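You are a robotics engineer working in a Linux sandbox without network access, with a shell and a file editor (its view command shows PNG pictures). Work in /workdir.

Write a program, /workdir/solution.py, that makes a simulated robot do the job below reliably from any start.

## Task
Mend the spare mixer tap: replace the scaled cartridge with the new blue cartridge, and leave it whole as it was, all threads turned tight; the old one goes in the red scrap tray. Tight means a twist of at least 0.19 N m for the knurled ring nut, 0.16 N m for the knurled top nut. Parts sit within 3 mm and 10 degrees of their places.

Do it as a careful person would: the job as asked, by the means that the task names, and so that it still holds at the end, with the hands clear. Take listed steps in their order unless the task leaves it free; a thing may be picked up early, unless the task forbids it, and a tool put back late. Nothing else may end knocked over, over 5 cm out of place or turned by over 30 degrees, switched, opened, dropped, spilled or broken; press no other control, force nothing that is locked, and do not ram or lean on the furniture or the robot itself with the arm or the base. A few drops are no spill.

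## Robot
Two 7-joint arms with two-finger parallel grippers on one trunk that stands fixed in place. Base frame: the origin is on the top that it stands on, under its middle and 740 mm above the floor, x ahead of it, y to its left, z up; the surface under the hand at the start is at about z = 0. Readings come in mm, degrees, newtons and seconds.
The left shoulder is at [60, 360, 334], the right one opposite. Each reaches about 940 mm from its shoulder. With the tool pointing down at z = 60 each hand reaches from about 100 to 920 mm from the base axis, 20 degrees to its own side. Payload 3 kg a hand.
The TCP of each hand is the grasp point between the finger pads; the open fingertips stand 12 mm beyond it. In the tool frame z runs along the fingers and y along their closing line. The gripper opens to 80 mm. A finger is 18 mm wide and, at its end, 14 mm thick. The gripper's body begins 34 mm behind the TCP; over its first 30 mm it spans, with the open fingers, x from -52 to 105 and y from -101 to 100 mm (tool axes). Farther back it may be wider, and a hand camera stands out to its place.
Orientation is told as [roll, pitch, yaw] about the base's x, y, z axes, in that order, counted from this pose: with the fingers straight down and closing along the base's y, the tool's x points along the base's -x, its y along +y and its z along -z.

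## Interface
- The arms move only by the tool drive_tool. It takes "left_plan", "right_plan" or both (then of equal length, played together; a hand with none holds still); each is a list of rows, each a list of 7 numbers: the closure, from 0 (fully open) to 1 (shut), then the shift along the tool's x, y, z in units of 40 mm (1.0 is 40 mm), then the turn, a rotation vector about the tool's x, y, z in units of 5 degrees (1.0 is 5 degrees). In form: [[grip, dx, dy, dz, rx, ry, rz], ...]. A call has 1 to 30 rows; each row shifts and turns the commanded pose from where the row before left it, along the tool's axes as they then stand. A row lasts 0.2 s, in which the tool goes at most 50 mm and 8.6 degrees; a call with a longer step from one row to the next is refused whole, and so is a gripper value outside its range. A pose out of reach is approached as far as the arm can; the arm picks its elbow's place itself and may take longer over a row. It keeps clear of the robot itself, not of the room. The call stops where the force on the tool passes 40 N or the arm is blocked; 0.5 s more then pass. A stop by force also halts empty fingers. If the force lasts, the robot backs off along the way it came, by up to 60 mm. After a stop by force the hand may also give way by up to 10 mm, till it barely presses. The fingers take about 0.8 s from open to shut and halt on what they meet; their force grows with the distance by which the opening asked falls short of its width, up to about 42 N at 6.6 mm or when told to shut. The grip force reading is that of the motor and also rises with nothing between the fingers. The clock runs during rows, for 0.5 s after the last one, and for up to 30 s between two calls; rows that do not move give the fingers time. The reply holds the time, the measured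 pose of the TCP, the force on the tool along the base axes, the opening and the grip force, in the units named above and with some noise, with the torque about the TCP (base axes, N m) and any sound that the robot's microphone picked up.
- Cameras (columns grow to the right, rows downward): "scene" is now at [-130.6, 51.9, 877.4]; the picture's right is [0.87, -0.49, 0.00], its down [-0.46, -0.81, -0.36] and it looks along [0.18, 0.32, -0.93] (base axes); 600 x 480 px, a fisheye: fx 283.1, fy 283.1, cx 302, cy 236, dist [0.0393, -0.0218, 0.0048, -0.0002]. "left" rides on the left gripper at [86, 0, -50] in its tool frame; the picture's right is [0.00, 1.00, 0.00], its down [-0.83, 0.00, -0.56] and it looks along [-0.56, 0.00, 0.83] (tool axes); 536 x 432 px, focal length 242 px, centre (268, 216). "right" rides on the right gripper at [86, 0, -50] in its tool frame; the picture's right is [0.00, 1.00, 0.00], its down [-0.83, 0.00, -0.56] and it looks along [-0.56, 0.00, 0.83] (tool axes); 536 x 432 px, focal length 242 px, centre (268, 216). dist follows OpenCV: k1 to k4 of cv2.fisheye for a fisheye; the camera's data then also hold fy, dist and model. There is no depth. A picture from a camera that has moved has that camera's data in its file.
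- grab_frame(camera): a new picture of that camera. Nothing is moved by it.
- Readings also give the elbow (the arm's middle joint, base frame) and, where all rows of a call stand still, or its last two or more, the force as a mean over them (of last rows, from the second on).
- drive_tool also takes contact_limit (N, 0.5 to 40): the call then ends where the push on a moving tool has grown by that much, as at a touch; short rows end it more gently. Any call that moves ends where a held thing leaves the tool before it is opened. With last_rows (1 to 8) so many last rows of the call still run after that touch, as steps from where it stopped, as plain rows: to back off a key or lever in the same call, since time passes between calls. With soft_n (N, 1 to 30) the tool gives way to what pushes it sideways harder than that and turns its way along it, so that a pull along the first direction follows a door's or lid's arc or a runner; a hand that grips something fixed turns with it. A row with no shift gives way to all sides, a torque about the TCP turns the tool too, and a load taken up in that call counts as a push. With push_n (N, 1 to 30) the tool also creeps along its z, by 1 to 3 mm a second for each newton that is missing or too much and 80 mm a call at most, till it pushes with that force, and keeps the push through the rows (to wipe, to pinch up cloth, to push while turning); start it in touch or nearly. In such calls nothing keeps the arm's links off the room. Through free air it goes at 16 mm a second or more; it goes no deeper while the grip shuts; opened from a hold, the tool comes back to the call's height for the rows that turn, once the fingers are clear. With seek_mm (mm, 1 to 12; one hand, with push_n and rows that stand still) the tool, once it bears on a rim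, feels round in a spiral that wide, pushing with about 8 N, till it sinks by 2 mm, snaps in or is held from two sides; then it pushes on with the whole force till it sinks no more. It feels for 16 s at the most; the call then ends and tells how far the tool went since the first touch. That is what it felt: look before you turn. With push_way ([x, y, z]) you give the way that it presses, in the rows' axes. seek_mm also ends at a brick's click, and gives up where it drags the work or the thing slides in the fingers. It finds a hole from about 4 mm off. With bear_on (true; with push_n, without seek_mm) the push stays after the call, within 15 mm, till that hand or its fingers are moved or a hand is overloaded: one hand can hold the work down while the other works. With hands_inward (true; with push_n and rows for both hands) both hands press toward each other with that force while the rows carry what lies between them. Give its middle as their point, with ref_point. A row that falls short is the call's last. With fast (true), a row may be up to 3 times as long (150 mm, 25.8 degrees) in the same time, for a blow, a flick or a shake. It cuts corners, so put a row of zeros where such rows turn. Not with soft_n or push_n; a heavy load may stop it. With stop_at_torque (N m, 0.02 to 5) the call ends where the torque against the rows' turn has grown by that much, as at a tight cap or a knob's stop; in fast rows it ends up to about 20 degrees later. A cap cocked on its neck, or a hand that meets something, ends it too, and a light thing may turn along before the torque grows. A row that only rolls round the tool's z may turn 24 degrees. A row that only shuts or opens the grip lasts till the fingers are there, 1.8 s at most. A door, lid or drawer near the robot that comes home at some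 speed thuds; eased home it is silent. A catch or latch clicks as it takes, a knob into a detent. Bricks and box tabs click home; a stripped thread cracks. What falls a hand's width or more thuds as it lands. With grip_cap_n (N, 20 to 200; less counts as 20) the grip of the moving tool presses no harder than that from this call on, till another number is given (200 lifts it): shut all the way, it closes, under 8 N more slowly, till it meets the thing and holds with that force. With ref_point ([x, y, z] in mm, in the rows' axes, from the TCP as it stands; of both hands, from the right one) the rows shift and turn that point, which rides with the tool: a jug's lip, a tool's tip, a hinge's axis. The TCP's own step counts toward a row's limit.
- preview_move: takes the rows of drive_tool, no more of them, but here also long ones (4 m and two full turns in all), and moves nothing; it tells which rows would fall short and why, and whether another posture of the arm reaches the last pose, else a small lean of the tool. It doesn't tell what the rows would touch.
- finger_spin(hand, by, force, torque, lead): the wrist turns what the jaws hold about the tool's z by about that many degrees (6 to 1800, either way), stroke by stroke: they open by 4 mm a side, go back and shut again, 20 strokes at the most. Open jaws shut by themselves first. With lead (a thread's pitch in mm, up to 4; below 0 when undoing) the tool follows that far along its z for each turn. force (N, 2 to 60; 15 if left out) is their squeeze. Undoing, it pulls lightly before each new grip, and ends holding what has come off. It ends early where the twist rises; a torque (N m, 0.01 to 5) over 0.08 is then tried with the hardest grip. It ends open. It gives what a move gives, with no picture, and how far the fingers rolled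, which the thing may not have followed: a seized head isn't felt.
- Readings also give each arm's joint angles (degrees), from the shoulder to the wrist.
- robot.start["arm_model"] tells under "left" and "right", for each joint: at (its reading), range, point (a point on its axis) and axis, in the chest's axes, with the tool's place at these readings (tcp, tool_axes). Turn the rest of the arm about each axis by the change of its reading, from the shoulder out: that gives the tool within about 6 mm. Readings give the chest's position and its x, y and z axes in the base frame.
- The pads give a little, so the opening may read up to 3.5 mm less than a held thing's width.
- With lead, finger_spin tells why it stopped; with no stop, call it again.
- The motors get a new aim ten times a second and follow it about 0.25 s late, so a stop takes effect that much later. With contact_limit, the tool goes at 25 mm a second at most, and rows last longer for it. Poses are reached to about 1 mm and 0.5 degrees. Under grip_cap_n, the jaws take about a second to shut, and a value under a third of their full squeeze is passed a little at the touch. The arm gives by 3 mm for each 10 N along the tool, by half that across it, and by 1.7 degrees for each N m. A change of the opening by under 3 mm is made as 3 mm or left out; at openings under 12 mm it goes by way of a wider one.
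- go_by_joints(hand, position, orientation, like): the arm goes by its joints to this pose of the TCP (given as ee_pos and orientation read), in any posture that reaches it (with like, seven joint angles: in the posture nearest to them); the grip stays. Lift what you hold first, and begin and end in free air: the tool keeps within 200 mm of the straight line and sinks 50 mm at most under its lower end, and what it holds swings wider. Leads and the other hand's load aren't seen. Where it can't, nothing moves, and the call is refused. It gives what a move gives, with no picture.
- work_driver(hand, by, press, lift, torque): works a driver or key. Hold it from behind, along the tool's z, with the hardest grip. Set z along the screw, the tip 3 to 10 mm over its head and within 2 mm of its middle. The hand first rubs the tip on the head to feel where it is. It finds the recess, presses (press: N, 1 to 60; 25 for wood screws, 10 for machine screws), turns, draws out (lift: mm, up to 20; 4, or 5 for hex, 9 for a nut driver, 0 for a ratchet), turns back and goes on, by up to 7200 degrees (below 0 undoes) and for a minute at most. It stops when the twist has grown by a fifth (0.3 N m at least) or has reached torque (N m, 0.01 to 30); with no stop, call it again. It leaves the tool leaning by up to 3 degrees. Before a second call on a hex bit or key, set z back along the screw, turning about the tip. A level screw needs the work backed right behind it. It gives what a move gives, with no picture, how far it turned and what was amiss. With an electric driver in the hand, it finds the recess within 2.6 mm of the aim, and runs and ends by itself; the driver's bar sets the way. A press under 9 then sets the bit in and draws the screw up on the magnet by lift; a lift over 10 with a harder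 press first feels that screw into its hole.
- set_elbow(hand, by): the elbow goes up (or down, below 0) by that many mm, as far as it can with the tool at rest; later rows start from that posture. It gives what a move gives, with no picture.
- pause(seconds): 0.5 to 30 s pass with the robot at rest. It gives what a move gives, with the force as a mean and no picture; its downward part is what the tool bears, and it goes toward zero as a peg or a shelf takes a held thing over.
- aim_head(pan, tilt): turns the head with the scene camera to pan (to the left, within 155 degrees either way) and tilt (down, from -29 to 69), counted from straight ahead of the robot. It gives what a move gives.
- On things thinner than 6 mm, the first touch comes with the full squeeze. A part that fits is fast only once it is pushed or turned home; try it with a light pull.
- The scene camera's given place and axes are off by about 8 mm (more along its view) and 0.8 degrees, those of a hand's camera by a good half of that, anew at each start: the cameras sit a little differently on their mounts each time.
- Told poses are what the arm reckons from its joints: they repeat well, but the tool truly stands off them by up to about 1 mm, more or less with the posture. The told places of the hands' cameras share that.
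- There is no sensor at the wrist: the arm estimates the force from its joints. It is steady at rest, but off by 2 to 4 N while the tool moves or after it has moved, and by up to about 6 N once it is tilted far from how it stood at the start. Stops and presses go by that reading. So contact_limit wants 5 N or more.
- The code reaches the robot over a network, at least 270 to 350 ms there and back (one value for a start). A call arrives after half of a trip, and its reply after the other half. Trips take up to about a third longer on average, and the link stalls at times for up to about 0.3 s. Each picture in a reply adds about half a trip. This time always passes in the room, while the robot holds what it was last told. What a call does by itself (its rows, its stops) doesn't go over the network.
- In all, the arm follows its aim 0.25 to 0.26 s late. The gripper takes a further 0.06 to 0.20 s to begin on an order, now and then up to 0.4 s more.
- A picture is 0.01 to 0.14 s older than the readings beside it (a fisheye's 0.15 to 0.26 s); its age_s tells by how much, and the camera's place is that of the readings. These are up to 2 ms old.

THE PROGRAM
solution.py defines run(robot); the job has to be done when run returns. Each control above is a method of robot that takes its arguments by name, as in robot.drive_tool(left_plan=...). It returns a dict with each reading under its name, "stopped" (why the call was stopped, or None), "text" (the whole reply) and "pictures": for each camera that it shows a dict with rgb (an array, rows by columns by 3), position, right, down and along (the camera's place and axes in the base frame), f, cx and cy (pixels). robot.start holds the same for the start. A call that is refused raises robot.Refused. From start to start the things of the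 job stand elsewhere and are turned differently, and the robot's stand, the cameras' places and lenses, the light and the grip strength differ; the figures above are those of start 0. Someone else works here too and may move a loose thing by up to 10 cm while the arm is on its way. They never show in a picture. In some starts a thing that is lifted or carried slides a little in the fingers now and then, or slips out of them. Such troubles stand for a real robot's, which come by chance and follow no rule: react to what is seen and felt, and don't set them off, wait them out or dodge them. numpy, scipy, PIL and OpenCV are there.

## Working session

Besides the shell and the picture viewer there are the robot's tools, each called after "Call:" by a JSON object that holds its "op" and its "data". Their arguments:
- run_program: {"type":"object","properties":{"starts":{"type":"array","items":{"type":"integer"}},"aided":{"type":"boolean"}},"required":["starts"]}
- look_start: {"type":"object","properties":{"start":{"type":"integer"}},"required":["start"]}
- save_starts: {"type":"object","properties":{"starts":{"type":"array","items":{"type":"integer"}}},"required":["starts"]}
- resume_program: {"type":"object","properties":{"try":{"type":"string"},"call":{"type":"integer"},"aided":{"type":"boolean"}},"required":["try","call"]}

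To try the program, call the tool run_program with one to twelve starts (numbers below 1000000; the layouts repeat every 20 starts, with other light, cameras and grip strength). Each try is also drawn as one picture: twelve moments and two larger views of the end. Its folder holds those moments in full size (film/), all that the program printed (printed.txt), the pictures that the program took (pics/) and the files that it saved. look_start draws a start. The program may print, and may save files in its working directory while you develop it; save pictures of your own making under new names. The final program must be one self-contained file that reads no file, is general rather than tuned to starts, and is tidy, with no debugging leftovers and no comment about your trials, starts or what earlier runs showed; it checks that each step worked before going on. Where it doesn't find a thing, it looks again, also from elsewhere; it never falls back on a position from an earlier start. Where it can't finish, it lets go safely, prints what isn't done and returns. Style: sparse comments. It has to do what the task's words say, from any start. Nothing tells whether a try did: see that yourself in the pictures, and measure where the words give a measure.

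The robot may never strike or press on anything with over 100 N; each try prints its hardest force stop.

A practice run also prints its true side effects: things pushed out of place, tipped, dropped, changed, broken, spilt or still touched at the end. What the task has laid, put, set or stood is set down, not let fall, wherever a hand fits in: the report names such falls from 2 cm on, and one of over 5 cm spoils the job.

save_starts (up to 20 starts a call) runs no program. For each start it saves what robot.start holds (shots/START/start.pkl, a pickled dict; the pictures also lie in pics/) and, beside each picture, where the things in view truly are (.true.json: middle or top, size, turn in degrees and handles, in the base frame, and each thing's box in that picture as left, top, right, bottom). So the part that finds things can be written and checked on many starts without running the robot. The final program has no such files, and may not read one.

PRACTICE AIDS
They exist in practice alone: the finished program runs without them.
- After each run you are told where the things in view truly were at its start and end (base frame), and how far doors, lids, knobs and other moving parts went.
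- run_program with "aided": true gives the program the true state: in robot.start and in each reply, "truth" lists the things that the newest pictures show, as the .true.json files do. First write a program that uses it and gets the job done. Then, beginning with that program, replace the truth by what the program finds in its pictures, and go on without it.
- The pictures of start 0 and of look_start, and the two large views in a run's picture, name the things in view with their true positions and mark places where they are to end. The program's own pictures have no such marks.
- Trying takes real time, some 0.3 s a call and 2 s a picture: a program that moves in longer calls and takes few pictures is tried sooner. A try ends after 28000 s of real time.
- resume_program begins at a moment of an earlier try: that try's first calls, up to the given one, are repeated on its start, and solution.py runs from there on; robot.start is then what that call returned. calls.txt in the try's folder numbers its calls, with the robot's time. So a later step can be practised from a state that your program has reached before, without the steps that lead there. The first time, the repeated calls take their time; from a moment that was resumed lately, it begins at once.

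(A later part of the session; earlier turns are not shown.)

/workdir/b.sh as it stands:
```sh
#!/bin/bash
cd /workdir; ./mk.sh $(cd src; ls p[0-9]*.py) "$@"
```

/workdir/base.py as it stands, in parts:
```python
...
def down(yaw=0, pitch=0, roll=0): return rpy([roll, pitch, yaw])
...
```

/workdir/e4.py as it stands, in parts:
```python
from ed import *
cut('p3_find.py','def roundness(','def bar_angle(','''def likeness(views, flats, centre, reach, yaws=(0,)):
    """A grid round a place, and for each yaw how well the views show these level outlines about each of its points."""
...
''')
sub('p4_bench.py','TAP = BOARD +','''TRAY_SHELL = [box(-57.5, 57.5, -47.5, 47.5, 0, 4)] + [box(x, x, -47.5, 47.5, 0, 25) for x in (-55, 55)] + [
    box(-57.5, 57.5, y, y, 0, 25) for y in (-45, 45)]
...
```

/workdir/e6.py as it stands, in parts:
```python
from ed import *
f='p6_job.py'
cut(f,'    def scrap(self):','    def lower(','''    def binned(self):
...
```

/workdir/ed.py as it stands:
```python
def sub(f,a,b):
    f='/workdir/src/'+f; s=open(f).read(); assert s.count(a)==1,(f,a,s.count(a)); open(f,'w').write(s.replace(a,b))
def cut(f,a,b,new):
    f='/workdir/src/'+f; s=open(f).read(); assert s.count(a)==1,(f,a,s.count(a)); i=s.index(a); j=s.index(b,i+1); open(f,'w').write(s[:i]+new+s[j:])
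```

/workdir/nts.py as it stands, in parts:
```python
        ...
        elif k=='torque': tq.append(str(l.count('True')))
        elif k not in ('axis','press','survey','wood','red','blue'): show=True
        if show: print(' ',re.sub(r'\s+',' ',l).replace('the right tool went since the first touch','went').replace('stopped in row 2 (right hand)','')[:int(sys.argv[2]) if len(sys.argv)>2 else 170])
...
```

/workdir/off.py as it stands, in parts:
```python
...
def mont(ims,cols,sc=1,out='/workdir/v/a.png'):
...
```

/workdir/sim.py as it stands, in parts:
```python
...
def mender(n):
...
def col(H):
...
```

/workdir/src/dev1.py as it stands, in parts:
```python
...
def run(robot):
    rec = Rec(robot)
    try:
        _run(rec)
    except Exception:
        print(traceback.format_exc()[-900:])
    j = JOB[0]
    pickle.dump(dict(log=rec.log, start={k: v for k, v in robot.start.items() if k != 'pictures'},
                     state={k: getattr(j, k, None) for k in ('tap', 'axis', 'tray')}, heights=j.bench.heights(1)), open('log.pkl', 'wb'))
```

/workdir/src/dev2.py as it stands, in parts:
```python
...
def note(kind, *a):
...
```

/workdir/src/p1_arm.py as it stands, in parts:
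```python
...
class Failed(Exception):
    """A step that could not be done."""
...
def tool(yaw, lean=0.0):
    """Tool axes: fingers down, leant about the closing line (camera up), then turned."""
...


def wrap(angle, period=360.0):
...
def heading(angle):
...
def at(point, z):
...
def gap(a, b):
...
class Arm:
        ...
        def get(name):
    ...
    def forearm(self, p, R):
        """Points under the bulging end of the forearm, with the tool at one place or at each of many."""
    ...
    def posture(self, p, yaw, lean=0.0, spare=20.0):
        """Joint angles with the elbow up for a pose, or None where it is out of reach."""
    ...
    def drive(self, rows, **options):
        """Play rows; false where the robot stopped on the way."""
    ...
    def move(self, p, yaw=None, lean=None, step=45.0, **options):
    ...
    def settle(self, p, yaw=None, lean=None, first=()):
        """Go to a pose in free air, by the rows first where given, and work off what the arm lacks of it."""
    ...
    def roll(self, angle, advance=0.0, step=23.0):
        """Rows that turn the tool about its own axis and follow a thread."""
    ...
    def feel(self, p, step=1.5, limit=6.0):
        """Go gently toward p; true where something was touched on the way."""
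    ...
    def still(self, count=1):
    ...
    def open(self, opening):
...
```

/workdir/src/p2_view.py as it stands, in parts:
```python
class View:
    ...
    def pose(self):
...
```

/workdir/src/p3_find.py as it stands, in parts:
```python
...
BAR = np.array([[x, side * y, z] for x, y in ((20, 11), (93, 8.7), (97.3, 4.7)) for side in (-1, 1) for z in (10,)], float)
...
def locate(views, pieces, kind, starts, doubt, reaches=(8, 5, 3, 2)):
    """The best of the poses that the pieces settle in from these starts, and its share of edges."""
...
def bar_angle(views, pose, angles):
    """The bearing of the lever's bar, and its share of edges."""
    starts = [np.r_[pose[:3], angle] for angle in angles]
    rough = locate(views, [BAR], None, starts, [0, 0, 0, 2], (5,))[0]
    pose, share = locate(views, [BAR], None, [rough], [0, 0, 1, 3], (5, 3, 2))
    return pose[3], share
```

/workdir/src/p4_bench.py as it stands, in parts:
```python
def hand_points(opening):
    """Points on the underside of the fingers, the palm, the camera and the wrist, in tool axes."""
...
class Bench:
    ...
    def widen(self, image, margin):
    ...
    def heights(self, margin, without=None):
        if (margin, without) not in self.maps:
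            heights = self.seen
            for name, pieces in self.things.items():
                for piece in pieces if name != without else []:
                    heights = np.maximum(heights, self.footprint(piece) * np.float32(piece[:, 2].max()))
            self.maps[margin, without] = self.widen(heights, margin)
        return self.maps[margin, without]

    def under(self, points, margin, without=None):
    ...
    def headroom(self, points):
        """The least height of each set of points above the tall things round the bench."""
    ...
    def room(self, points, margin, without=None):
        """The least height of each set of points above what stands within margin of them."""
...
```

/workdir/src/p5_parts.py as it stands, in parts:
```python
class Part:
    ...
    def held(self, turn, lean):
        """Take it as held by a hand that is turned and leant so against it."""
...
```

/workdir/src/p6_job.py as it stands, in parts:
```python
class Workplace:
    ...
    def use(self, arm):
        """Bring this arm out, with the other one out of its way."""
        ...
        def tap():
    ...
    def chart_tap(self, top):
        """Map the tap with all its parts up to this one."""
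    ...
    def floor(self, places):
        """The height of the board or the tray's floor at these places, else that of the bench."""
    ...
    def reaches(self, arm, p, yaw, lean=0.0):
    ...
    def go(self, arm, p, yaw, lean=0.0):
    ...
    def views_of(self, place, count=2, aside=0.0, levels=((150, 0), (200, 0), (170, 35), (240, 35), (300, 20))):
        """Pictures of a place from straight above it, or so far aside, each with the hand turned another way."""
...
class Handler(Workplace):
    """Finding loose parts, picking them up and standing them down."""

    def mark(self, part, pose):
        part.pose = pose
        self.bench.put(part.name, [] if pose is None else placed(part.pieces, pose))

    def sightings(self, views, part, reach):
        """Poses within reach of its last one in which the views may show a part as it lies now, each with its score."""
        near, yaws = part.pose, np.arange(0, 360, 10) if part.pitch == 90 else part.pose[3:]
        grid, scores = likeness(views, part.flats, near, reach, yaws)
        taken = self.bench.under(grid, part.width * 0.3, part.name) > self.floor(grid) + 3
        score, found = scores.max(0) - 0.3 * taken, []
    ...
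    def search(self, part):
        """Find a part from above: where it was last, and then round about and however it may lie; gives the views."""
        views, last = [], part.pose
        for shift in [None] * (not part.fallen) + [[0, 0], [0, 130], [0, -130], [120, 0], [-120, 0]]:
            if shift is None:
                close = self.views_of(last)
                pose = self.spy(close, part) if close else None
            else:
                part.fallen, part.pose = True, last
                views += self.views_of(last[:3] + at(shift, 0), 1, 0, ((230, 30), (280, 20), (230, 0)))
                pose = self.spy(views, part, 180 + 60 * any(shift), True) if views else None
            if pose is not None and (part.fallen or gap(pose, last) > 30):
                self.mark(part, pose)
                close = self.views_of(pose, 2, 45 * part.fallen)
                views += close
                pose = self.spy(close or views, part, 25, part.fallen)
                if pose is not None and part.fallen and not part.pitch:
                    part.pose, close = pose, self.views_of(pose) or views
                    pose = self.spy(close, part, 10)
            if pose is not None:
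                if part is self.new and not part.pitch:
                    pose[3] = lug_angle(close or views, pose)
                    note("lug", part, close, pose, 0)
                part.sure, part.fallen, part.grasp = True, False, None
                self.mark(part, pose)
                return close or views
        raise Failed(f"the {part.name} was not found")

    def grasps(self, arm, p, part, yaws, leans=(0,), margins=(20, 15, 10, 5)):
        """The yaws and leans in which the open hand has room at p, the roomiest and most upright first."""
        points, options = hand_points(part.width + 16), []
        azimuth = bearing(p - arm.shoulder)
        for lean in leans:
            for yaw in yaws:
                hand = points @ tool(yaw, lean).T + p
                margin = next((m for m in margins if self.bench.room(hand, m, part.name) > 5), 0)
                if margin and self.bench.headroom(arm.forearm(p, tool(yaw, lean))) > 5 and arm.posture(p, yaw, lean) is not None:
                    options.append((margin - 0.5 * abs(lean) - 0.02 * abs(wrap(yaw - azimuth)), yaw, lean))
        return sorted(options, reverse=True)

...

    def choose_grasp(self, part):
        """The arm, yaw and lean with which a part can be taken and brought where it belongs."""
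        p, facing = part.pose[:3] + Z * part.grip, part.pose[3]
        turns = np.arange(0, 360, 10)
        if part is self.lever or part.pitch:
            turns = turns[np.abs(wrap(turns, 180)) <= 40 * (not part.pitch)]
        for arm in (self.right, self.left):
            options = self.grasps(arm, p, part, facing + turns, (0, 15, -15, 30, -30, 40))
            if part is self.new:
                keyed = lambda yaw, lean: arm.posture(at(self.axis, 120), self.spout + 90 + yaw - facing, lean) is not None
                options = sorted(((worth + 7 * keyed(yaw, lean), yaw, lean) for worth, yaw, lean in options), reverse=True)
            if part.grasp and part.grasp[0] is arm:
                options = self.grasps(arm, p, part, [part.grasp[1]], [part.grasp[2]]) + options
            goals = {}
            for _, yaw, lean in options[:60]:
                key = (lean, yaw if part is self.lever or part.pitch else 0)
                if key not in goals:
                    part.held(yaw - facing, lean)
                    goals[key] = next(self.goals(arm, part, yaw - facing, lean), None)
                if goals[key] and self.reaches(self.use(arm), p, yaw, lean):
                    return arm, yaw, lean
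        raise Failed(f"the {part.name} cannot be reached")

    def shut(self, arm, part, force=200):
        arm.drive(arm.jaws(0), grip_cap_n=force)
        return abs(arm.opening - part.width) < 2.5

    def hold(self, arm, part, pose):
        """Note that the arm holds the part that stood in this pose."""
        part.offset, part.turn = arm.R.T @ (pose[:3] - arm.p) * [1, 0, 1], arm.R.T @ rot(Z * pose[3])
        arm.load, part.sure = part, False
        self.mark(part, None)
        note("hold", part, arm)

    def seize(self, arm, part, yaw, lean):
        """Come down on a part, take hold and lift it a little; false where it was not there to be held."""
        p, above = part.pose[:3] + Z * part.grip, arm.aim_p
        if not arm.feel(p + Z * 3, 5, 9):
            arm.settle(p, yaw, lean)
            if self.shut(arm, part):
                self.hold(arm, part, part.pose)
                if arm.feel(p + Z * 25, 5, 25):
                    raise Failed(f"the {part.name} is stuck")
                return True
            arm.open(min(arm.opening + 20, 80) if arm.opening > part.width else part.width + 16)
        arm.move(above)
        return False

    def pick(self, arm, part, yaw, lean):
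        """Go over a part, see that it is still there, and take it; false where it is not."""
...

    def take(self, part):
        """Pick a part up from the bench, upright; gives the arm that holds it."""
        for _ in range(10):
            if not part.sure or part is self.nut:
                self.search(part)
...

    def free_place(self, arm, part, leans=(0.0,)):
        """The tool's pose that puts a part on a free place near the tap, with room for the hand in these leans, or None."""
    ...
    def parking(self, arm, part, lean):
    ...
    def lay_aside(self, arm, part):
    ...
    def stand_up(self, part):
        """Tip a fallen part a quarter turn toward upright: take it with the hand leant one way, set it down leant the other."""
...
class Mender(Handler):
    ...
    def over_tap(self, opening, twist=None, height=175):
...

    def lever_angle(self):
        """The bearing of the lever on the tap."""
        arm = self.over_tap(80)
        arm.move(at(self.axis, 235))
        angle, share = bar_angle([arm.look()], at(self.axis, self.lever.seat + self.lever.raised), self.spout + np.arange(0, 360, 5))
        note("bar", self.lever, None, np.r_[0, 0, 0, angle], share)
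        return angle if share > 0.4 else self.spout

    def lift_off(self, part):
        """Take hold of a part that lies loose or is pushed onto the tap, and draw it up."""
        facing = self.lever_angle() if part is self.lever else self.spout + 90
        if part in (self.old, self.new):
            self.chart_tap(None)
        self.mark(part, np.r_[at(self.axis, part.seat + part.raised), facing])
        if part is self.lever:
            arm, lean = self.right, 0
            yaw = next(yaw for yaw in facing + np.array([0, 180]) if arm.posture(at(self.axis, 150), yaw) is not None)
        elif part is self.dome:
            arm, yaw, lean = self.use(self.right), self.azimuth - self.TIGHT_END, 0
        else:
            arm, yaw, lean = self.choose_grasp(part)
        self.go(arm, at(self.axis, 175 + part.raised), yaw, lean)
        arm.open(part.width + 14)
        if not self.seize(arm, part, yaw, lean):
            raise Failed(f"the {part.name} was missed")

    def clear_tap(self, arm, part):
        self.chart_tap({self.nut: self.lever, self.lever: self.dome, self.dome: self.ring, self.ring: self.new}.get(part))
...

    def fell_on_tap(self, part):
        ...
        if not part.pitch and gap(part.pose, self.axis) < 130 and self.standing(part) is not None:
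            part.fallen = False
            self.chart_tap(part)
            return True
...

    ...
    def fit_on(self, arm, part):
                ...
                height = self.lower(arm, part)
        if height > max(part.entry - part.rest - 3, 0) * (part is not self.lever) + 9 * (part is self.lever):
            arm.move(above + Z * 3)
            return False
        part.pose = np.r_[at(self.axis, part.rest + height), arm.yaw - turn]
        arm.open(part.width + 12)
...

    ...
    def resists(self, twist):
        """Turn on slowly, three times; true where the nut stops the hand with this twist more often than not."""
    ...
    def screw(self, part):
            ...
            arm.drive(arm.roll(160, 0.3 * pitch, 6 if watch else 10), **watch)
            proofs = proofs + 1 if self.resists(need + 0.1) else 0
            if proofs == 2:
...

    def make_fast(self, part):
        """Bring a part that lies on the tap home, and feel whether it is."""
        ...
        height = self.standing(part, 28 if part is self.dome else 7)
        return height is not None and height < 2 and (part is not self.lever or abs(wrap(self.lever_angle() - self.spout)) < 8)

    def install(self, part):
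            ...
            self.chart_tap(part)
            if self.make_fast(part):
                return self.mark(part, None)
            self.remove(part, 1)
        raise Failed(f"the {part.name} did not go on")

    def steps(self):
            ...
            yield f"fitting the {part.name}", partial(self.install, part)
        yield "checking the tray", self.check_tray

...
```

```bash
cd /workdir; cat > t18.py <<'E'
from sim import *
TN = {'top nut': 'knurled top nut', 'lever': 'loose chrome lever', 'dome': 'chrome dome', 'ring nut': 'knurled ring nut', 'old cartridge': 'scaled cartridge', 'new cartridge': 'blue cartridge'}
def state(n):
    m,V,D=mender(n); T={}
    for e in D['log']:
        if 'pic' in e: T.update({t['name']:t for t in e['reply'].get('truth',[])})
    m.use=lambda a:a
    top=None
    for p in (m.old,m.new,m.ring,m.dome,m.lever,m.nut):
        t=T[TN[p.name]]; c=np.array(t['centre'],float); yaw=t['yaw']+{m.lever:180,m.new:-90}.get(p,0)
        if p is m.lever: c-=heading(yaw)*40
        if c[2]<60: m.mark(p,np.r_[c[:2],m.floor(c),yaw])
        else: m.mark(p,None); top=p
    m.chart_tap(top); return m
if __name__=='__main__':
  ims=[]
  for n,name in (('033_start87','nut'),('033_start90','new'),('033_start96','new')):
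    m=state(n); part=getattr(m,name); p=part.pose[:3]+Z*part.grip
    for arm in m.arms:
        o=m.grasps(arm,p,part,np.arange(0,360,10),(0,15,-15,30,-30,40)); print(n,arm.side,len(o),o[:5])
    pts=hand_points(part.width+16); best=[]
    for lean in (0,15,-15,30,-30,40,50):
        for yaw in range(0,360,10):
            h=pts@tool(yaw,lean).T+p; u=m.bench.under(h,5,part.name); r=h[:,2]-np.where(u>0,u,-12); k=r.argmin()
            best.append((round(r[k]),yaw,lean,pts[k].round().tolist(),h[k].round().tolist(),round(m.bench.headroom(m.right.forearm(p,tool(yaw,lean)))),m.right.posture(p,yaw,lean) is not None))
    for b in sorted(best,reverse=True)[:6]: print('   ',b)
    ims.append(col(m.bench.heights(1)))
  mont(ims,3,2.2)
E
python3 t18.py
```

```text
033_start87 left 0 []
033_start87 right 0 []
    (2, 170, 0, [86.0, 17.0, -48.0], [262.0, 218.0, 62.0], 126, True)
    (2, 160, 0, [86.0, 0.0, -48.0], [261.0, 221.0, 62.0], 126, True)
    (2, 140, 0, [86.0, -17.0, -48.0], [257.0, 208.0, 62.0], 126, True)
    (2, 130, 0, [86.0, -17.0, -48.0], [248.0, 195.0, 62.0], 126, True)
    (-2, 100, 0, [21.0, -69.0, -34.0], [251.0, 241.0, 48.0], 126, True)
    (-4, 180, -15, [32.0, 34.0, -52.0], [224.0, 216.0, 56.0], 112, True)
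033_start90 left 0 []
033_start90 right 0 []
    (1, 350, 0, [-21.0, -34.0, -34.0], [214.0, 185.0, 83.0], 164, True)
    (1, 340, 0, [-21.0, -11.0, -34.0], [215.0, 204.0, 83.0], 164, True)
    (1, 170, 0, [21.0, -11.0, -34.0], [222.0, 230.0, 83.0], 164, True)
    (1, 160, 0, [21.0, -23.0, -34.0], [227.0, 236.0, 83.0], 164, True)
    (-6, 340, 15, [-21.0, -34.0, -34.0], [215.0, 180.0, 76.0], 165, True)
    (-6, 330, 15, [-21.0, -23.0, -34.0], [213.0, 188.0, 76.0], 167, True)
033_start96 left 0 []
033_start96 right 0 []
    (-1, 140, 40, [-48.0, 0.0, -100.0], [303.0, 45.0, 95.0], 97, True)
    (-1, 140, 30, [21.0, -103.0, -34.0], [447.0, 58.0, 89.0], 131, True)
    (-11, 130, 40, [21.0, -103.0, -34.0], [455.0, 51.0, 89.0], 97, True)
    (-19, 140, 50, [-48.0, 0.0, -100.0], [298.0, 49.0, 77.0], 61, True)
    (-19, 130, 50, [-48.0, 0.0, -100.0], [311.0, 62.0, 77.0], 31, True)
    (-21, 130, 30, [21.0, -103.0, -34.0], [460.0, 45.0, 89.0], 140, True)
```

View /workdir/v/a.png

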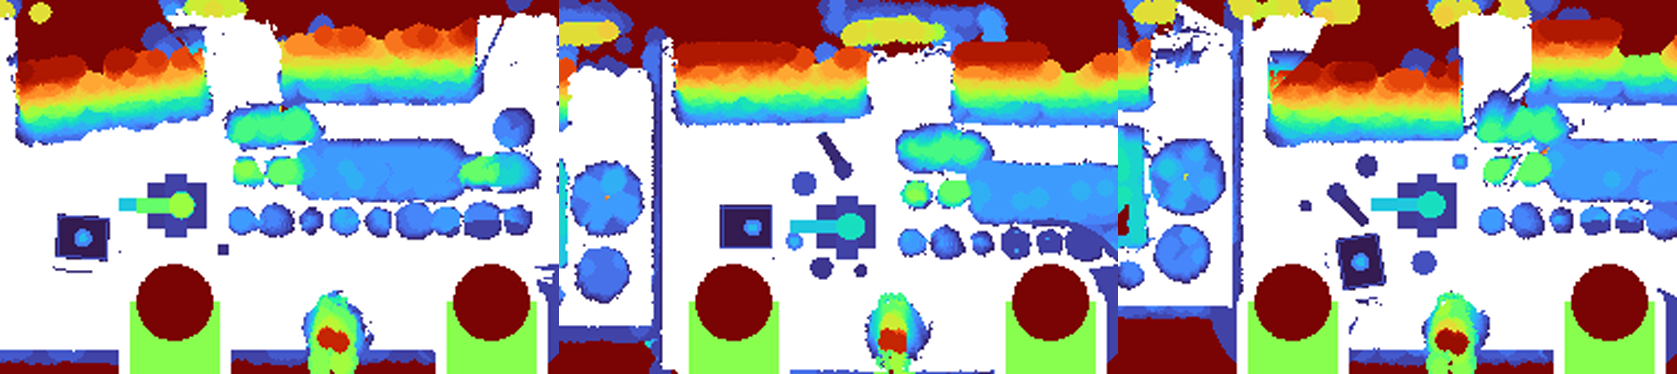

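```bash
cd /workdir; cp -r src old/src_c6a; cat > e7.py <<'E'
from ed import *
f='p6_job.py'
sub('p4_bench.py','''        if (margin, without) not in self.maps:
            heights = self.seen
''','''        """The height of what stands within margin of each cell; a margin below 0 discounts the blur of what was seen."""
        if (margin, without) not in self.maps:
            heights = self.seen if margin > 0 else np.maximum(-self.widen(-self.seen, -margin) - 10, 0)
''')
sub('p4_bench.py','self.maps[margin, without] = self.widen(heights, margin)','self.maps[margin, without] = self.widen(heights, max(margin, 0))')
sub(f,'''                margin = next((m for m in margins if self.bench.room(hand, m, part.name) > 5), 0)
                if margin and self''','''                margin = next((m for m in margins if self.bench.room(hand, m, part.name) > (5 if m > 0 else 1)), None)
                if margin is not None and self''')
sub(f,'def grasps(self, arm, p, part, yaws, leans=(0,), margins=(20, 15, 10, 5)):','def grasps(self, arm, p, part, yaws, leans=(0,), margins=ROOMY):')
sub(f,'''    """Finding loose parts, picking them up and standing them down."""
''','''    """Finding loose parts, picking them up and standing them down."""

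    ROOMY, NARROW = (20, 15, 10, 5), (0, -5, -10)
''')
cut(f,'    def choose_grasp(self, part):','    def shut(','''    def choose_grasp(self, part, margins=ROOMY):
        """The arm, yaw and lean with which a part can be taken and brought where it belongs, or None."""
        p, facing = part.pose[:3] + Z * part.grip, part.pose[3]
        turns = np.arange(0, 360, 7.5)
        if part is self.lever or part.pitch:
            turns = turns[np.abs(wrap(turns, 180)) <= 40 * (not part.pitch)]
        for arm in (self.right, self.left):
            options = self.grasps(arm, p, part, facing + turns, (0, 15, -15, 30, -30, 42, -42), margins)
            if part is self.new:
                keyed = lambda yaw, lean: arm.posture(at(self.axis, 120), self.spout + 90 + yaw - facing, lean) is not None
                options = sorted(((worth + 7 * keyed(yaw, lean), yaw, lean) for worth, yaw, lean in options), reverse=True)
            if part.grasp and part.grasp[0] is arm:
                options = self.grasps(arm, p, part, [part.grasp[1]], [part.grasp[2]], (5, 0)) + options
            goals = {}
            for _, yaw, lean in options[:80]:
                key = (lean, yaw if part is self.lever or part.pitch else 0)
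                if key not in goals:
                    part.held(yaw - facing, lean)
                    goals[key] = next(self.goals(arm, part, yaw - facing, lean), None)
                if goals[key] and self.reaches(self.use(arm), p, yaw, lean):
                    return arm, yaw, lean
        return None

''')
cut(f,'    def take(self, part):','    def free_place(','''    def draw_out(self, part, margins):
        """Move a hemmed-in cartridge to a free place, holding it high up by its spindle; false where there is no way."""
        usual = part.grip, part.width
        for hold in ((62, 8), (73, 6)) if part in (self.old, self.new) and not part.pitch else ():
            try:
                part.grip, part.width = hold
                choice = self.choose_grasp(part, margins)
                if choice is None:
                    continue
                arm, _, lean = choice
                part.grip, part.width = usual
                part.held(0, lean)
                p, yaw = self.parking(arm, part, lean)
                part.grip, part.width = hold
                note("draw_out", part.name, hold, margins, p)
                if self.pick(arm, part, *choice[1:]):
                    self.places[part] = at(p, part.grip), yaw
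                    self.lay_aside(arm, part)
                part.sure, part.grasp = False, None
                return True
            finally:
                part.grip, part.width = usual
        return False

    def take(self, part):
        """Pick a part up from the bench, upright; gives the arm that holds it."""
        for _ in range(10):
            if not part.sure or part is self.nut:
                self.search(part)
            if part.pitch and part is not self.old:
                self.stand_up(part)
                continue
            for margins in (self.ROOMY, self.NARROW):
                choice = self.choose_grasp(part, margins)
                if choice or self.draw_out(part, margins):
                    break
            else:
                raise Failed(f"the {part.name} cannot be reached")
            note("choice", part.name, margins, str(choice and choice[1:]))
            if choice and self.pick(choice[0], part, *choice[1:]):
                return choice[0]
        raise Failed(f"the {part.name} could not be picked up")

''')
sub(f,'''                part.sure, part.fallen, part.grasp = True, False, None
''','''                if part.fallen or gap(pose, last) > 4:
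                    part.grasp = None
                part.sure, part.fallen = True, False
''')
sub(f,'''        arm.load, part.sure = part, False
''','''        arm.load, part.sure, part.fallen, part.raised = part, False, False, 0.0
''')
sub(f,'''                if arm.feel(p + Z * 25, 5, 25):
                    raise''','''                if arm.feel(p + Z * 25, 5, 25):
                    arm.open(part.width + 14)
                    raise''')
cut(f,'    def lever_angle(self):','    def clear_tap(','''    def lever_angle(self):
        """The bearing of the lever, seen from straight above the tap."""
        self.over_tap(80)
        views = self.views_of(self.axis, 3 if self.lever.fallen else 2, 0, ((235, 0), (280, 0)))
        angles = self.spout + (np.arange(0, 360, 4) if self.lever.fallen else np.arange(-12, 13, 3))
        angle, share = bar_angle(views, at(self.axis, self.lever.seat + self.lever.raised - 2), angles)
        note("bar", self.lever, None, np.r_[0, 0, 0, angle], share)
        return angle if share > 0.3 else self.spout

    def lift_off(self, part):
        """Take hold of a part that lies loose or is pushed onto the tap, and draw it up."""
        arm, yaw, lean = self.use(self.right), self.azimuth - self.TIGHT_END, 0
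        facing = self.spout + 90 if part is not self.lever else self.lever_angle() if part.fallen else self.spout
        self.mark(part, np.r_[at(self.axis, part.seat + part.raised), facing])
        if part is self.lever:
            yaw = next(yaw for yaw in facing + np.array([0, 180]) if arm.posture(at(self.axis, 150), yaw) is not None)
        elif part is not self.dome:
            self.chart_tap(None)
            arm, yaw, lean = self.choose_grasp(part) or (arm, yaw, lean)
        self.go(self.use(arm), at(self.axis, 175 + part.raised), yaw, lean)
        arm.open(part.width + 14)
        if not self.seize(arm, part, yaw, lean):
            raise Failed(f"the {part.name} was missed")

''')
sub(f,'''            part.fallen = False
            self.chart_tap(part)''','''            self.chart_tap(part)''')
sub(f,'''        if height > max(part.entry - part.rest - 3, 0) * (part is not self.lever) + 9 * (part is self.lever):
            arm.move(above + Z * 3)
            return False
''','''        too_high = height > (9 if part is self.lever else part.entry - part.rest - 3)
        if too_high and not arm.feel(arm.aim_p + Z * 8, 2, 12):
            arm.move(above + Z * 3)
            return False
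''')
sub(f,'''        return height is not None and height < 2 and (part is not self.lever or abs(wrap(self.lever_angle() - self.spout)) < 8)
''','''        return height is not None and height < 2 and not (part is self.lever and part.fallen)

    def centre_lever(self):
        """Turn the lever, which the tightening drags along within its play, back over the spout."""
        lever, arm = self.lever, self.right
        for _ in range(2):
            off = wrap(self.lever_angle() - self.spout)
            if abs(off) < 1.7:
                return
            yaw = next(yaw for yaw in self.spout + np.array([0, 180]) if arm.posture(at(self.axis, 150), yaw) is not None)
            self.go(arm, at(self.axis, 175), yaw)
            arm.open(lever.width + 14)
            arm.settle(at(self.axis, lever.seat + lever.grip + 1), yaw)
            if self.shut(arm, lever, 20):
                arm.drive(arm.roll(off, 0, 0.7) + arm.still(2), stop_at_torque=0.4)
            arm.open(lever.width + 14)
''')
sub(f,'''            if self.make_fast(part):
                return self.mark(part, None)''','''            if self.make_fast(part):
                part.fallen = False
                return self.mark(part, None)''')
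sub(f,'''        yield "checking the tray"''','''        yield "setting the lever straight", self.centre_lever
        yield "checking the tray"''')
sub(f,'self.resists(need + 0.1)','self.resists(need + 0.08)')
sub('p3_find.py','pose, share = locate(views, [BAR], None, [rough], [0, 0, 1, 3], (5, 3, 2))','pose, share = locate(views, [BAR], None, [rough], [0, 0, 2, 3], (5, 3, 2))')
sub('dev1.py',"heights=j.bench.heights(1))","heights=j.bench.heights(1), seen=j.bench.seen, tall=j.bench.tall, things=j.bench.things)")
E
python3 e7.py; ./b.sh dev1.py dev2.py; cat > t19.py <<'E'
from t18 import *
for n,name in (('033_start87','nut'),('033_start90','new'),('033_start96','new')):
    m=state(n); part=getattr(m,name); m.right.aim_p=np.array([300.,100,300]); 
    for hold in [(part.grip,part.width)]+([(62,8),(73,6)] if name=='new' else []):
        part.grip,part.width=hold
        for mg in (m.ROOMY,m.NARROW):
            t=time.time(); c=m.choose_grasp(part,mg); print(n,hold,mg,c and (c[0].side,c[1:], m.grasps(c[0],part.pose[:3]+Z*part.grip,part,[c[1]],[c[2]],mg)[0][0]),round(time.time()-t,1))
E
python3 t19.py
```

```text
1803 ../solution.py
033_start87 (14, 23.3) (20, 15, 10, 5) None 0.1
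033_start87 (14, 23.3) (0, -5, -10) ('right', (np.float64(101.5), 0), np.float64(-0.45265496472614586)) 0.1
033_start90 (49, 24.8) (20, 15, 10, 5) None 0.1
033_start90 (49, 24.8) (0, -5, -10) None 0.1
033_start90 (62, 8) (20, 15, 10, 5) ('right', (np.float64(166.5), 0), np.float64(3.2014489512365163)) 0.1
033_start90 (62, 8) (0, -5, -10) ('right', (np.float64(151.5), 0), np.float64(-1.4985510487634832)) 0.1
033_start90 (73, 6) (20, 15, 10, 5) ('right', (np.float64(159.0), 0), np.float64(3.351448951236516)) 0.1
033_start90 (73, 6) (0, -5, -10) ('right', (np.float64(16.5), 0), np.float64(-1.2014489512365167)) 0.1
033_start96 (49, 24.8) (20, 15, 10, 5) None 0.1
033_start96 (49, 24.8) (0, -5, -10) ('right', (np.float64(136.5), 30), np.float64(-16.79529641802663)) 0.1
033_start96 (62, 8) (20, 15, 10, 5) ('right', (np.float64(136.5), 30), np.float64(-11.79529641802663)) 0.1
033_start96 (62, 8) (0, -5, -10) ('right', (np.float64(136.5), 15), np.float64(-14.29529641802663)) 0.1
033_start96 (73, 6) (20, 15, 10, 5) ('right', (np.float64(136.5), 30), np.float64(-6.795296418026631)) 0.1
033_start96 (73, 6) (0, -5, -10) ('right', (np.float64(16.5), 0), np.float64(-5.604703581973369)) 0.1
```

```bash
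cd /workdir; sed -i 's/((62, 8), (73, 6))/((62, 9.5), (73, 6))/' src/p6_job.py; sed -i "s/elif k not in ('axis'/elif k=='choice': show=' 20 ' not in l.replace('[',' ') or 'None' in l\n        elif k not in ('axis'/" nts.py; ./b.sh dev1.py dev2.py
```

```text
1803 ../solution.py
```

Call:
{"op": "run_program", "data": {"starts": [87,90,94,96,99,103,108,111], "aided": true}}

```text
start 87: the program ran to its end; ended at 926 s after 548 calls; force stops 0; side effects: none; picture: runs/034_start87/film.png
truly, at the start (base frame, mm): blue cartridge middle [384.0, 281.0, 36.0], turned 162.0 degrees; loose chrome lever middle [282.0, 385.0, 125.0], turned -90.0 degrees; chrome dome middle [282.0, 345.0, 103.0], turned -90.0 degrees; knurled top nut middle [282.0, 345.0, 141.0], turned -90.0 degrees; tap leaflet middle [560.0, 505.0, 133.0], turned -81.0 degrees; vent tube middle [462.0, 83.0, 51.0], turned 90.0 degrees; vent tube middle [462.0, 145.0, 51.0], turned 90.0 degrees; vent tube middle [462.0, 207.0, 51.0], turned 90.0 degrees; vent stand middle [462.0, 145.0, 23.0], turned -90.0 degrees; yellow baby bottle middle [357.0, 117.0, 55.0], turned -50.0 degrees; baby bottle leaflet middle [631.0, -105.0, 133.0], turned -90.0 degrees; green baby bottle middle [357.0, 200.0, 55.0], turned -70.0 degrees
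truly, at the end (base frame, mm): loose chrome lever middle [282.0, 384.0, 125.0], turned -90.0 degrees; chrome dome middle [282.0, 345.0, 103.0], turned -89.0 degrees; knurled top nut middle [282.0, 345.0, 141.0], turned 127.0 degrees; scaled cartridge middle [208.0, 568.0, 40.0], turned -19.0 degrees; red scrap tray middle [208.0, 570.0, 13.0], turned 87.0 degrees; coffee pot ring middle [172.0, 910.0, 6.0], turned 90.0 degrees; baby bottle leaflet middle [631.0, -105.0, 133.0], turned -90.0 degrees; pan support middle [347.0, 900.0, 22.0], turned -70.0 degrees; pink baby bottle middle [357.0, -330.0, 55.0], turned -90.0 degrees; tap leaflet middle [560.0, 505.0, 133.0], turned -81.0 degrees; bottle holder middle [357.0, -105.0, 16.0], turned -90.0 degrees; vent tube middle [462.0, 83.0, 51.0], turned 90.0 degrees
The tap is mended.

start 90: the program ran to its end; ended at 662 s after 452 calls; force stops 0; side effects: none; picture: runs/034_start90/film.png
truly, at the start (base frame, mm): blue cartridge middle [199.0, 222.0, 36.0], turned -51.0 degrees; loose chrome lever middle [232.0, 135.0, 125.0], turned -90.0 degrees; chrome dome middle [232.0, 95.0, 103.0], turned -90.0 degrees; knurled top nut middle [232.0, 95.0, 141.0], turned -90.0 degrees; mend scrap top [232.0, 335.0, 4.0], turned -90.0 degrees; vent tube middle [412.0, -43.0, 51.0], turned 90.0 degrees; tap leaflet middle [580.0, 278.0, 133.0], turned -89.0 degrees; vent tube middle [412.0, -105.0, 51.0], turned 90.0 degrees; pan support middle [297.0, 650.0, 22.0], turned -70.0 degrees; vent tube middle [412.0, -167.0, 51.0], turned 90.0 degrees; vent stand middle [412.0, -105.0, 23.0], turned -90.0 degrees; green baby bottle middle [307.0, -50.0, 55.0], turned -70.0 degrees; yellow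 baby bottle middle [307.0, -133.0, 55.0], turned -50.0 degrees; red scrap tray middle [232.0, 335.0, 13.0], turned -90.0 degrees
truly, at the end (base frame, mm): blue cartridge middle [199.0, 222.0, 36.0], turned -51.0 degrees; knurled ring nut middle [141.0, 160.0, 8.0], turned -93.0 degrees; knurled top nut middle [130.0, 71.0, 8.0], turned 172.0 degrees; scaled cartridge middle [231.0, 316.0, 40.0], turned -22.0 degrees; mend scrap top [232.0, 335.0, 4.0], turned -90.0 degrees; red scrap tray middle [232.0, 335.0, 13.0], turned -90.0 degrees; yellow hood middle [197.0, -43.0, 23.0], turned 90.0 degrees; green baby bottle middle [307.0, -50.0, 55.0], turned -70.0 degrees; tap leaflet middle [580.0, 278.0, 133.0], turned -89.0 degrees; pink collar middle [197.0, -121.0, 10.0], turned 90.0 degrees; yellow baby bottle middle [307.0, -133.0, 55.0], turned -50.0 degrees; vent stand middle [412.0, -105.0, 23.0], turned -90.0 degrees
Stopped: the new cartridge could not be picked up. Not done: fitting the new cartridge; fitting the ring nut; fitting the dome; fitting the lever; fitting the top nut; setting the lever straight; checking the tray

start 94: the program ran to its end; ended at 898 s after 502 calls; force stops 0; side effects: none; picture: runs/034_start94/film.png
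truly, at the start (base frame, mm): blue cartridge middle [178.0, 169.0, 36.0], turned -108.0 degrees; loose chrome lever middle [282.0, 85.0, 125.0], turned -90.0 degrees; chrome dome middle [282.0, 45.0, 103.0], turned -90.0 degrees; knurled top nut middle [282.0, 45.0, 141.0], turned -90.0 degrees; mend scrap top [282.0, 285.0, 4.0], turned -90.0 degrees; vent tube middle [462.0, -93.0, 51.0], turned 90.0 degrees; vent tube middle [462.0, -155.0, 51.0], turned 90.0 degrees; vent tube middle [462.0, -217.0, 51.0], turned 90.0 degrees; tap leaflet middle [559.0, 195.0, 133.0], turned -106.0 degrees; vent stand middle [462.0, -155.0, 23.0], turned -90.0 degrees; pan support middle [347.0, 600.0, 22.0], turned -70.0 degrees; green baby bottle middle [357.0, -100.0, 55.0], turned -70.0 degrees; yellow baby bottle middle [357.0, -183.0, 55.0], turned -50.0 degrees; baby bottle leaflet middle [631.0, -405.0, 133.0], turned -90.0 degrees; red scrap tray middle [282.0, 285.0, 13.0], turned -90.0 degrees
truly, at the end (base frame, mm): loose chrome lever middle [282.0, 84.0, 125.0], turned -90.0 degrees; chrome dome middle [282.0, 45.0, 103.0], turned -91.0 degrees; knurled top nut middle [282.0, 45.0, 141.0], turned 129.0 degrees; scaled cartridge middle [281.0, 287.0, 40.0], turned -83.0 degrees; mend scrap top [282.0, 285.0, 4.0], turned -90.0 degrees; red scrap tray middle [282.0, 285.0, 13.0], turned -90.0 degrees; tap leaflet middle [559.0, 195.0, 133.0], turned -106.0 degrees; pan support middle [347.0, 600.0, 22.0], turned -70.0 degrees; vent tube middle [462.0, -93.0, 51.0], turned 90.0 degrees; green baby bottle middle [357.0, -100.0, 55.0], turned -70.0 degrees; yellow hood middle [247.0, -93.0, 23.0], turned 90.0 degrees; coffee pot ring middle [172.0, 610.0,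 6.0], turned 90.0 degrees
The tap is mended.

start 96: the program ran to its end; ended at 716 s after 478 calls; force stops 0; side effects: none; picture: runs/034_start96/film.png
truly, at the start (base frame, mm): blue cartridge middle [380.0, -20.0, 36.0], turned -36.0 degrees; loose chrome lever middle [282.0, 85.0, 125.0], turned -90.0 degrees; chrome dome middle [282.0, 45.0, 103.0], turned -90.0 degrees; knurled top nut middle [282.0, 45.0, 141.0], turned -90.0 degrees; mend scrap top [151.0, 208.0, 4.0], turned 8.0 degrees; vent tube middle [462.0, -93.0, 51.0], turned 90.0 degrees; vent tube middle [462.0, -155.0, 51.0], turned 90.0 degrees; vent tube middle [462.0, -217.0, 51.0], turned 90.0 degrees; tap leaflet middle [534.0, 196.0, 133.0], turned -90.0 degrees; vent stand middle [462.0, -155.0, 23.0], turned -90.0 degrees; green baby bottle middle [357.0, -100.0, 55.0], turned -70.0 degrees; pan support middle [347.0, 600.0, 22.0], turned -70.0 degrees; yellow baby bottle middle [357.0, -183.0, 55.0], turned -50.0 degrees; baby bottle leaflet middle [631.0, -405.0, 133.0], turned -90.0 degrees
truly, at the end (base frame, mm): blue cartridge middle [379.0, -20.0, 36.0], turned -36.0 degrees; loose chrome lever middle [281.0, 233.0, 8.0], turned 46.0 degrees; knurled ring nut middle [350.0, 311.0, 8.0], turned -68.0 degrees; chrome dome middle [148.0, 59.0, 14.0], turned 165.0 degrees; knurled top nut middle [280.0, 331.0, 8.0], turned -44.0 degrees; scaled cartridge middle [151.0, 206.0, 40.0], turned -51.0 degrees; mend scrap top [151.0, 208.0, 4.0], turned 8.0 degrees; vent tube middle [462.0, -93.0, 51.0], turned 90.0 degrees; green baby bottle middle [357.0, -100.0, 55.0], turned -70.0 degrees; vent tube middle [462.0, -155.0, 51.0], turned 90.0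 degrees; yellow baby bottle middle [357.0, -183.0, 55.0], turned -50.0 degrees; yellow hood middle [247.0, -93.0, 23.0], turned 90.0 degrees; vent stand middle [462.0, -155.0, 23.0], turned -90.0 degrees; vent tube middle [462.0, -217.0, 51.0], turned 90.0 degrees; pink collar middle [247.0, -171.0, 10.0], turned 90.0 degrees; tap leaflet middle [534.0, 196.0, 133.0], turned -90.0 degrees
Stopped: the new cartridge could not be picked up. Not done: fitting the new cartridge; fitting the ring nut; fitting the dome; fitting the lever; fitting the top nut; setting the lever straight; checking the tray

start 99: the program ran to its end; ended at 992 s after 610 calls; force stops 0; side effects: none; picture: runs/034_start99/film.png
truly, at the start (base frame, mm): blue cartridge middle [126.0, 201.0, 36.0], turned 10.0 degrees; loose chrome lever middle [282.0, 85.0, 125.0], turned -90.0 degrees; chrome dome middle [282.0, 45.0, 103.0], turned -90.0 degrees; knurled top nut middle [282.0, 45.0, 141.0], turned -90.0 degrees; mend scrap top [282.0, 285.0, 4.0], turned -90.0 degrees; vent tube middle [462.0, -93.0, 51.0], turned 90.0 degrees; tap leaflet middle [558.0, 229.0, 133.0], turned -88.0 degrees; vent tube middle [462.0, -155.0, 51.0], turned 90.0 degrees; green baby bottle middle [357.0, -100.0, 55.0], turned -70.0 degrees; vent tube middle [462.0, -217.0, 51.0], turned 90.0 degrees; pan support middle [347.0, 600.0, 22.0], turned -70.0 degrees; vent stand middle [462.0, -155.0, 23.0], turned -90.0 degrees; yellow baby bottle middle [357.0, -183.0, 55.0], turned -50.0 degrees
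truly, at the end (base frame, mm): loose chrome lever middle [282.0, 84.0, 125.0], turned -90.0 degrees; chrome dome middle [282.0, 45.0, 103.0], turned 59.0 degrees; knurled top nut middle [282.0, 45.0, 141.0], turned 128.0 degrees; scaled cartridge middle [280.0, 282.0, 40.0], turned -83.0 degrees; mend scrap top [282.0, 285.0, 4.0], turned -90.0 degrees; red scrap tray middle [282.0, 285.0, 13.0], turned -90.0 degrees; tap leaflet middle [558.0, 229.0, 133.0], turned -88.0 degrees; pan support middle [347.0, 600.0, 22.0], turned -70.0 degrees; vent tube middle [462.0, -93.0, 51.0], turned 90.0 degrees; green baby bottle middle [357.0, -100.0, 55.0], turned -70.0 degrees; yellow hood middle [247.0, -93.0, 23.0], turned 90.0 degrees; coffee pot ring middle [172.0, 610.0, 6.0], turned 90.0 degrees
The tap is mended.

start 103: the program ran to its end; ended at 858 s after 503 calls; force stops 0; side effects: none; picture: runs/034_start103/film.png
truly, at the start (base frame, mm): blue cartridge middle [389.0, -26.0, 36.0], turned -111.0 degrees; loose chrome lever middle [282.0, 85.0, 125.0], turned -90.0 degrees; chrome dome middle [282.0, 45.0, 103.0], turned -90.0 degrees; knurled top nut middle [282.0, 45.0, 141.0], turned -90.0 degrees; mend scrap top [282.0, 285.0, 4.0], turned -90.0 degrees; vent tube middle [462.0, -93.0, 51.0], turned 90.0 degrees; vent tube middle [462.0, -155.0, 51.0], turned 90.0 degrees; tap leaflet middle [559.0, 237.0, 133.0], turned -83.0 degrees; vent tube middle [462.0, -217.0, 51.0], turned 90.0 degrees; green baby bottle middle [357.0, -100.0, 55.0], turned -70.0 degrees; vent stand middle [462.0, -155.0, 23.0], turned -90.0 degrees; yellow baby bottle middle [357.0, -183.0, 55.0], turned -50.0 degrees; red scrap tray middle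 [282.0, 285.0, 13.0], turned -90.0 degrees; pan support middle [347.0, 600.0, 22.0], turned -70.0 degrees; yellow hood middle [247.0, -93.0, 23.0], turned 90.0 degrees
truly, at the end (base frame, mm): loose chrome lever middle [281.0, 84.0, 125.0], turned -90.0 degrees; chrome dome middle [282.0, 45.0, 103.0], turned -91.0 degrees; knurled top nut middle [282.0, 45.0, 141.0], turned 127.0 degrees; scaled cartridge middle [280.0, 281.0, 40.0], turned -82.0 degrees; mend scrap top [282.0, 285.0, 4.0], turned -90.0 degrees; red scrap tray middle [282.0, 285.0, 13.0], turned -90.0 degrees; tap leaflet middle [559.0, 237.0, 133.0], turned -83.0 degrees; pan support middle [347.0, 600.0, 22.0], turned -70.0 degrees; vent tube middle [462.0, -93.0, 51.0], turned 90.0 degrees; green baby bottle middle [357.0, -100.0, 55.0], turned -70.0 degrees; yellow hood middle [247.0, -93.0, 23.0], turned 90.0 degrees; coffee pot ring middle [172.0, 610.0, 6.0], turned 90.0 degrees
The tap is mended.

start 108: the program ran to its end; ended at 1089 s after 731 calls; force stops 0; side effects: none; picture: runs/034_start108/film.png
truly, at the start (base frame, mm): blue cartridge middle [103.0, 178.0, 36.0], turned -69.0 degrees; loose chrome lever middle [232.0, 85.0, 125.0], turned -90.0 degrees; chrome dome middle [232.0, 45.0, 103.0], turned -90.0 degrees; knurled top nut middle [232.0, 45.0, 141.0], turned -90.0 degrees; mend scrap top [232.0, 285.0, 4.0], turned -90.0 degrees; tap leaflet middle [472.0, 177.0, 133.0], turned -103.0 degrees; vent tube middle [412.0, -93.0, 51.0], turned 90.0 degrees; vent tube middle [412.0, -155.0, 51.0], turned 90.0 degrees; pan support middle [297.0, 600.0, 22.0], turned -70.0 degrees; vent stand middle [412.0, -155.0, 23.0], turned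 -90.0 degrees; red scrap tray middle [232.0, 285.0, 13.0], turned -90.0 degrees; vent tube middle [412.0, -217.0, 51.0], turned 90.0 degrees; green baby bottle middle [307.0, -100.0, 55.0], turned -70.0 degrees
truly, at the end (base frame, mm): loose chrome lever middle [230.0, 84.0, 125.0], turned -88.0 degrees; chrome dome middle [232.0, 45.0, 103.0], turned 95.0 degrees; knurled top nut middle [232.0, 45.0, 141.0], turned 125.0 degrees; scaled cartridge middle [230.0, 286.0, 40.0], turned -45.0 degrees; mend scrap top [232.0, 285.0, 4.0], turned -90.0 degrees; red scrap tray middle [232.0, 285.0, 13.0], turned -90.0 degrees; tap leaflet middle [472.0, 177.0, 133.0], turned -103.0 degrees; pan support middle [297.0, 600.0, 22.0], turned -70.0 degrees; coffee pot ring middle [122.0, 610.0, 6.0], turned 90.0 degrees
The tap is mended.

start 111: the program ran to its end; ended at 892 s after 528 calls; force stops 0; side effects: none; picture: runs/034_start111/film.png
truly, at the start (base frame, mm): blue cartridge middle [164.0, 231.0, 36.0], turned 19.0 degrees; loose chrome lever middle [282.0, 85.0, 125.0], turned -90.0 degrees; chrome dome middle [282.0, 45.0, 103.0], turned -90.0 degrees; knurled top nut middle [282.0, 45.0, 141.0], turned -90.0 degrees; mend scrap top [282.0, 285.0, 4.0], turned -90.0 degrees; tap leaflet middle [625.0, 74.0, 133.0], turned -90.0 degrees; vent tube middle [462.0, -93.0, 51.0], turned 90.0 degrees; pan support middle [347.0, 600.0, 22.0], turned -70.0 degrees; vent tube middle [462.0, -155.0, 51.0], turned 90.0 degrees; vent tube middle [462.0, -217.0, 51.0], turned 90.0 degrees; vent stand middle [462.0, -155.0, 23.0], turned -90.0 degrees; green baby bottle middle [357.0, -100.0, 55.0], turned -70.0 degrees; red scrap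 tray middle [282.0, 285.0, 13.0], turned -90.0 degrees; yellow baby bottle middle [357.0, -183.0, 55.0], turned -50.0 degrees
truly, at the end (base frame, mm): loose chrome lever middle [282.0, 84.0, 125.0], turned -90.0 degrees; chrome dome middle [282.0, 45.0, 103.0], turned -89.0 degrees; knurled top nut middle [282.0, 45.0, 141.0], turned 129.0 degrees; scaled cartridge middle [278.0, 285.0, 40.0], turned -80.0 degrees; mend scrap top [282.0, 285.0, 4.0], turned -90.0 degrees; red scrap tray middle [282.0, 285.0, 13.0], turned -90.0 degrees; tap leaflet middle [625.0, 74.0, 133.0], turned -90.0 degrees; pan support middle [347.0, 600.0, 22.0], turned -70.0 degrees; vent tube middle [462.0, -93.0, 51.0], turned 90.0 degrees; green baby bottle middle [357.0, -100.0, 55.0], turned -70.0 degrees; yellow hood middle [247.0, -93.0, 23.0], turned 90.0 degrees; coffee pot ring middle [172.0, 610.0, 6.0], turned 90.0 degrees
The tap is mended.
```

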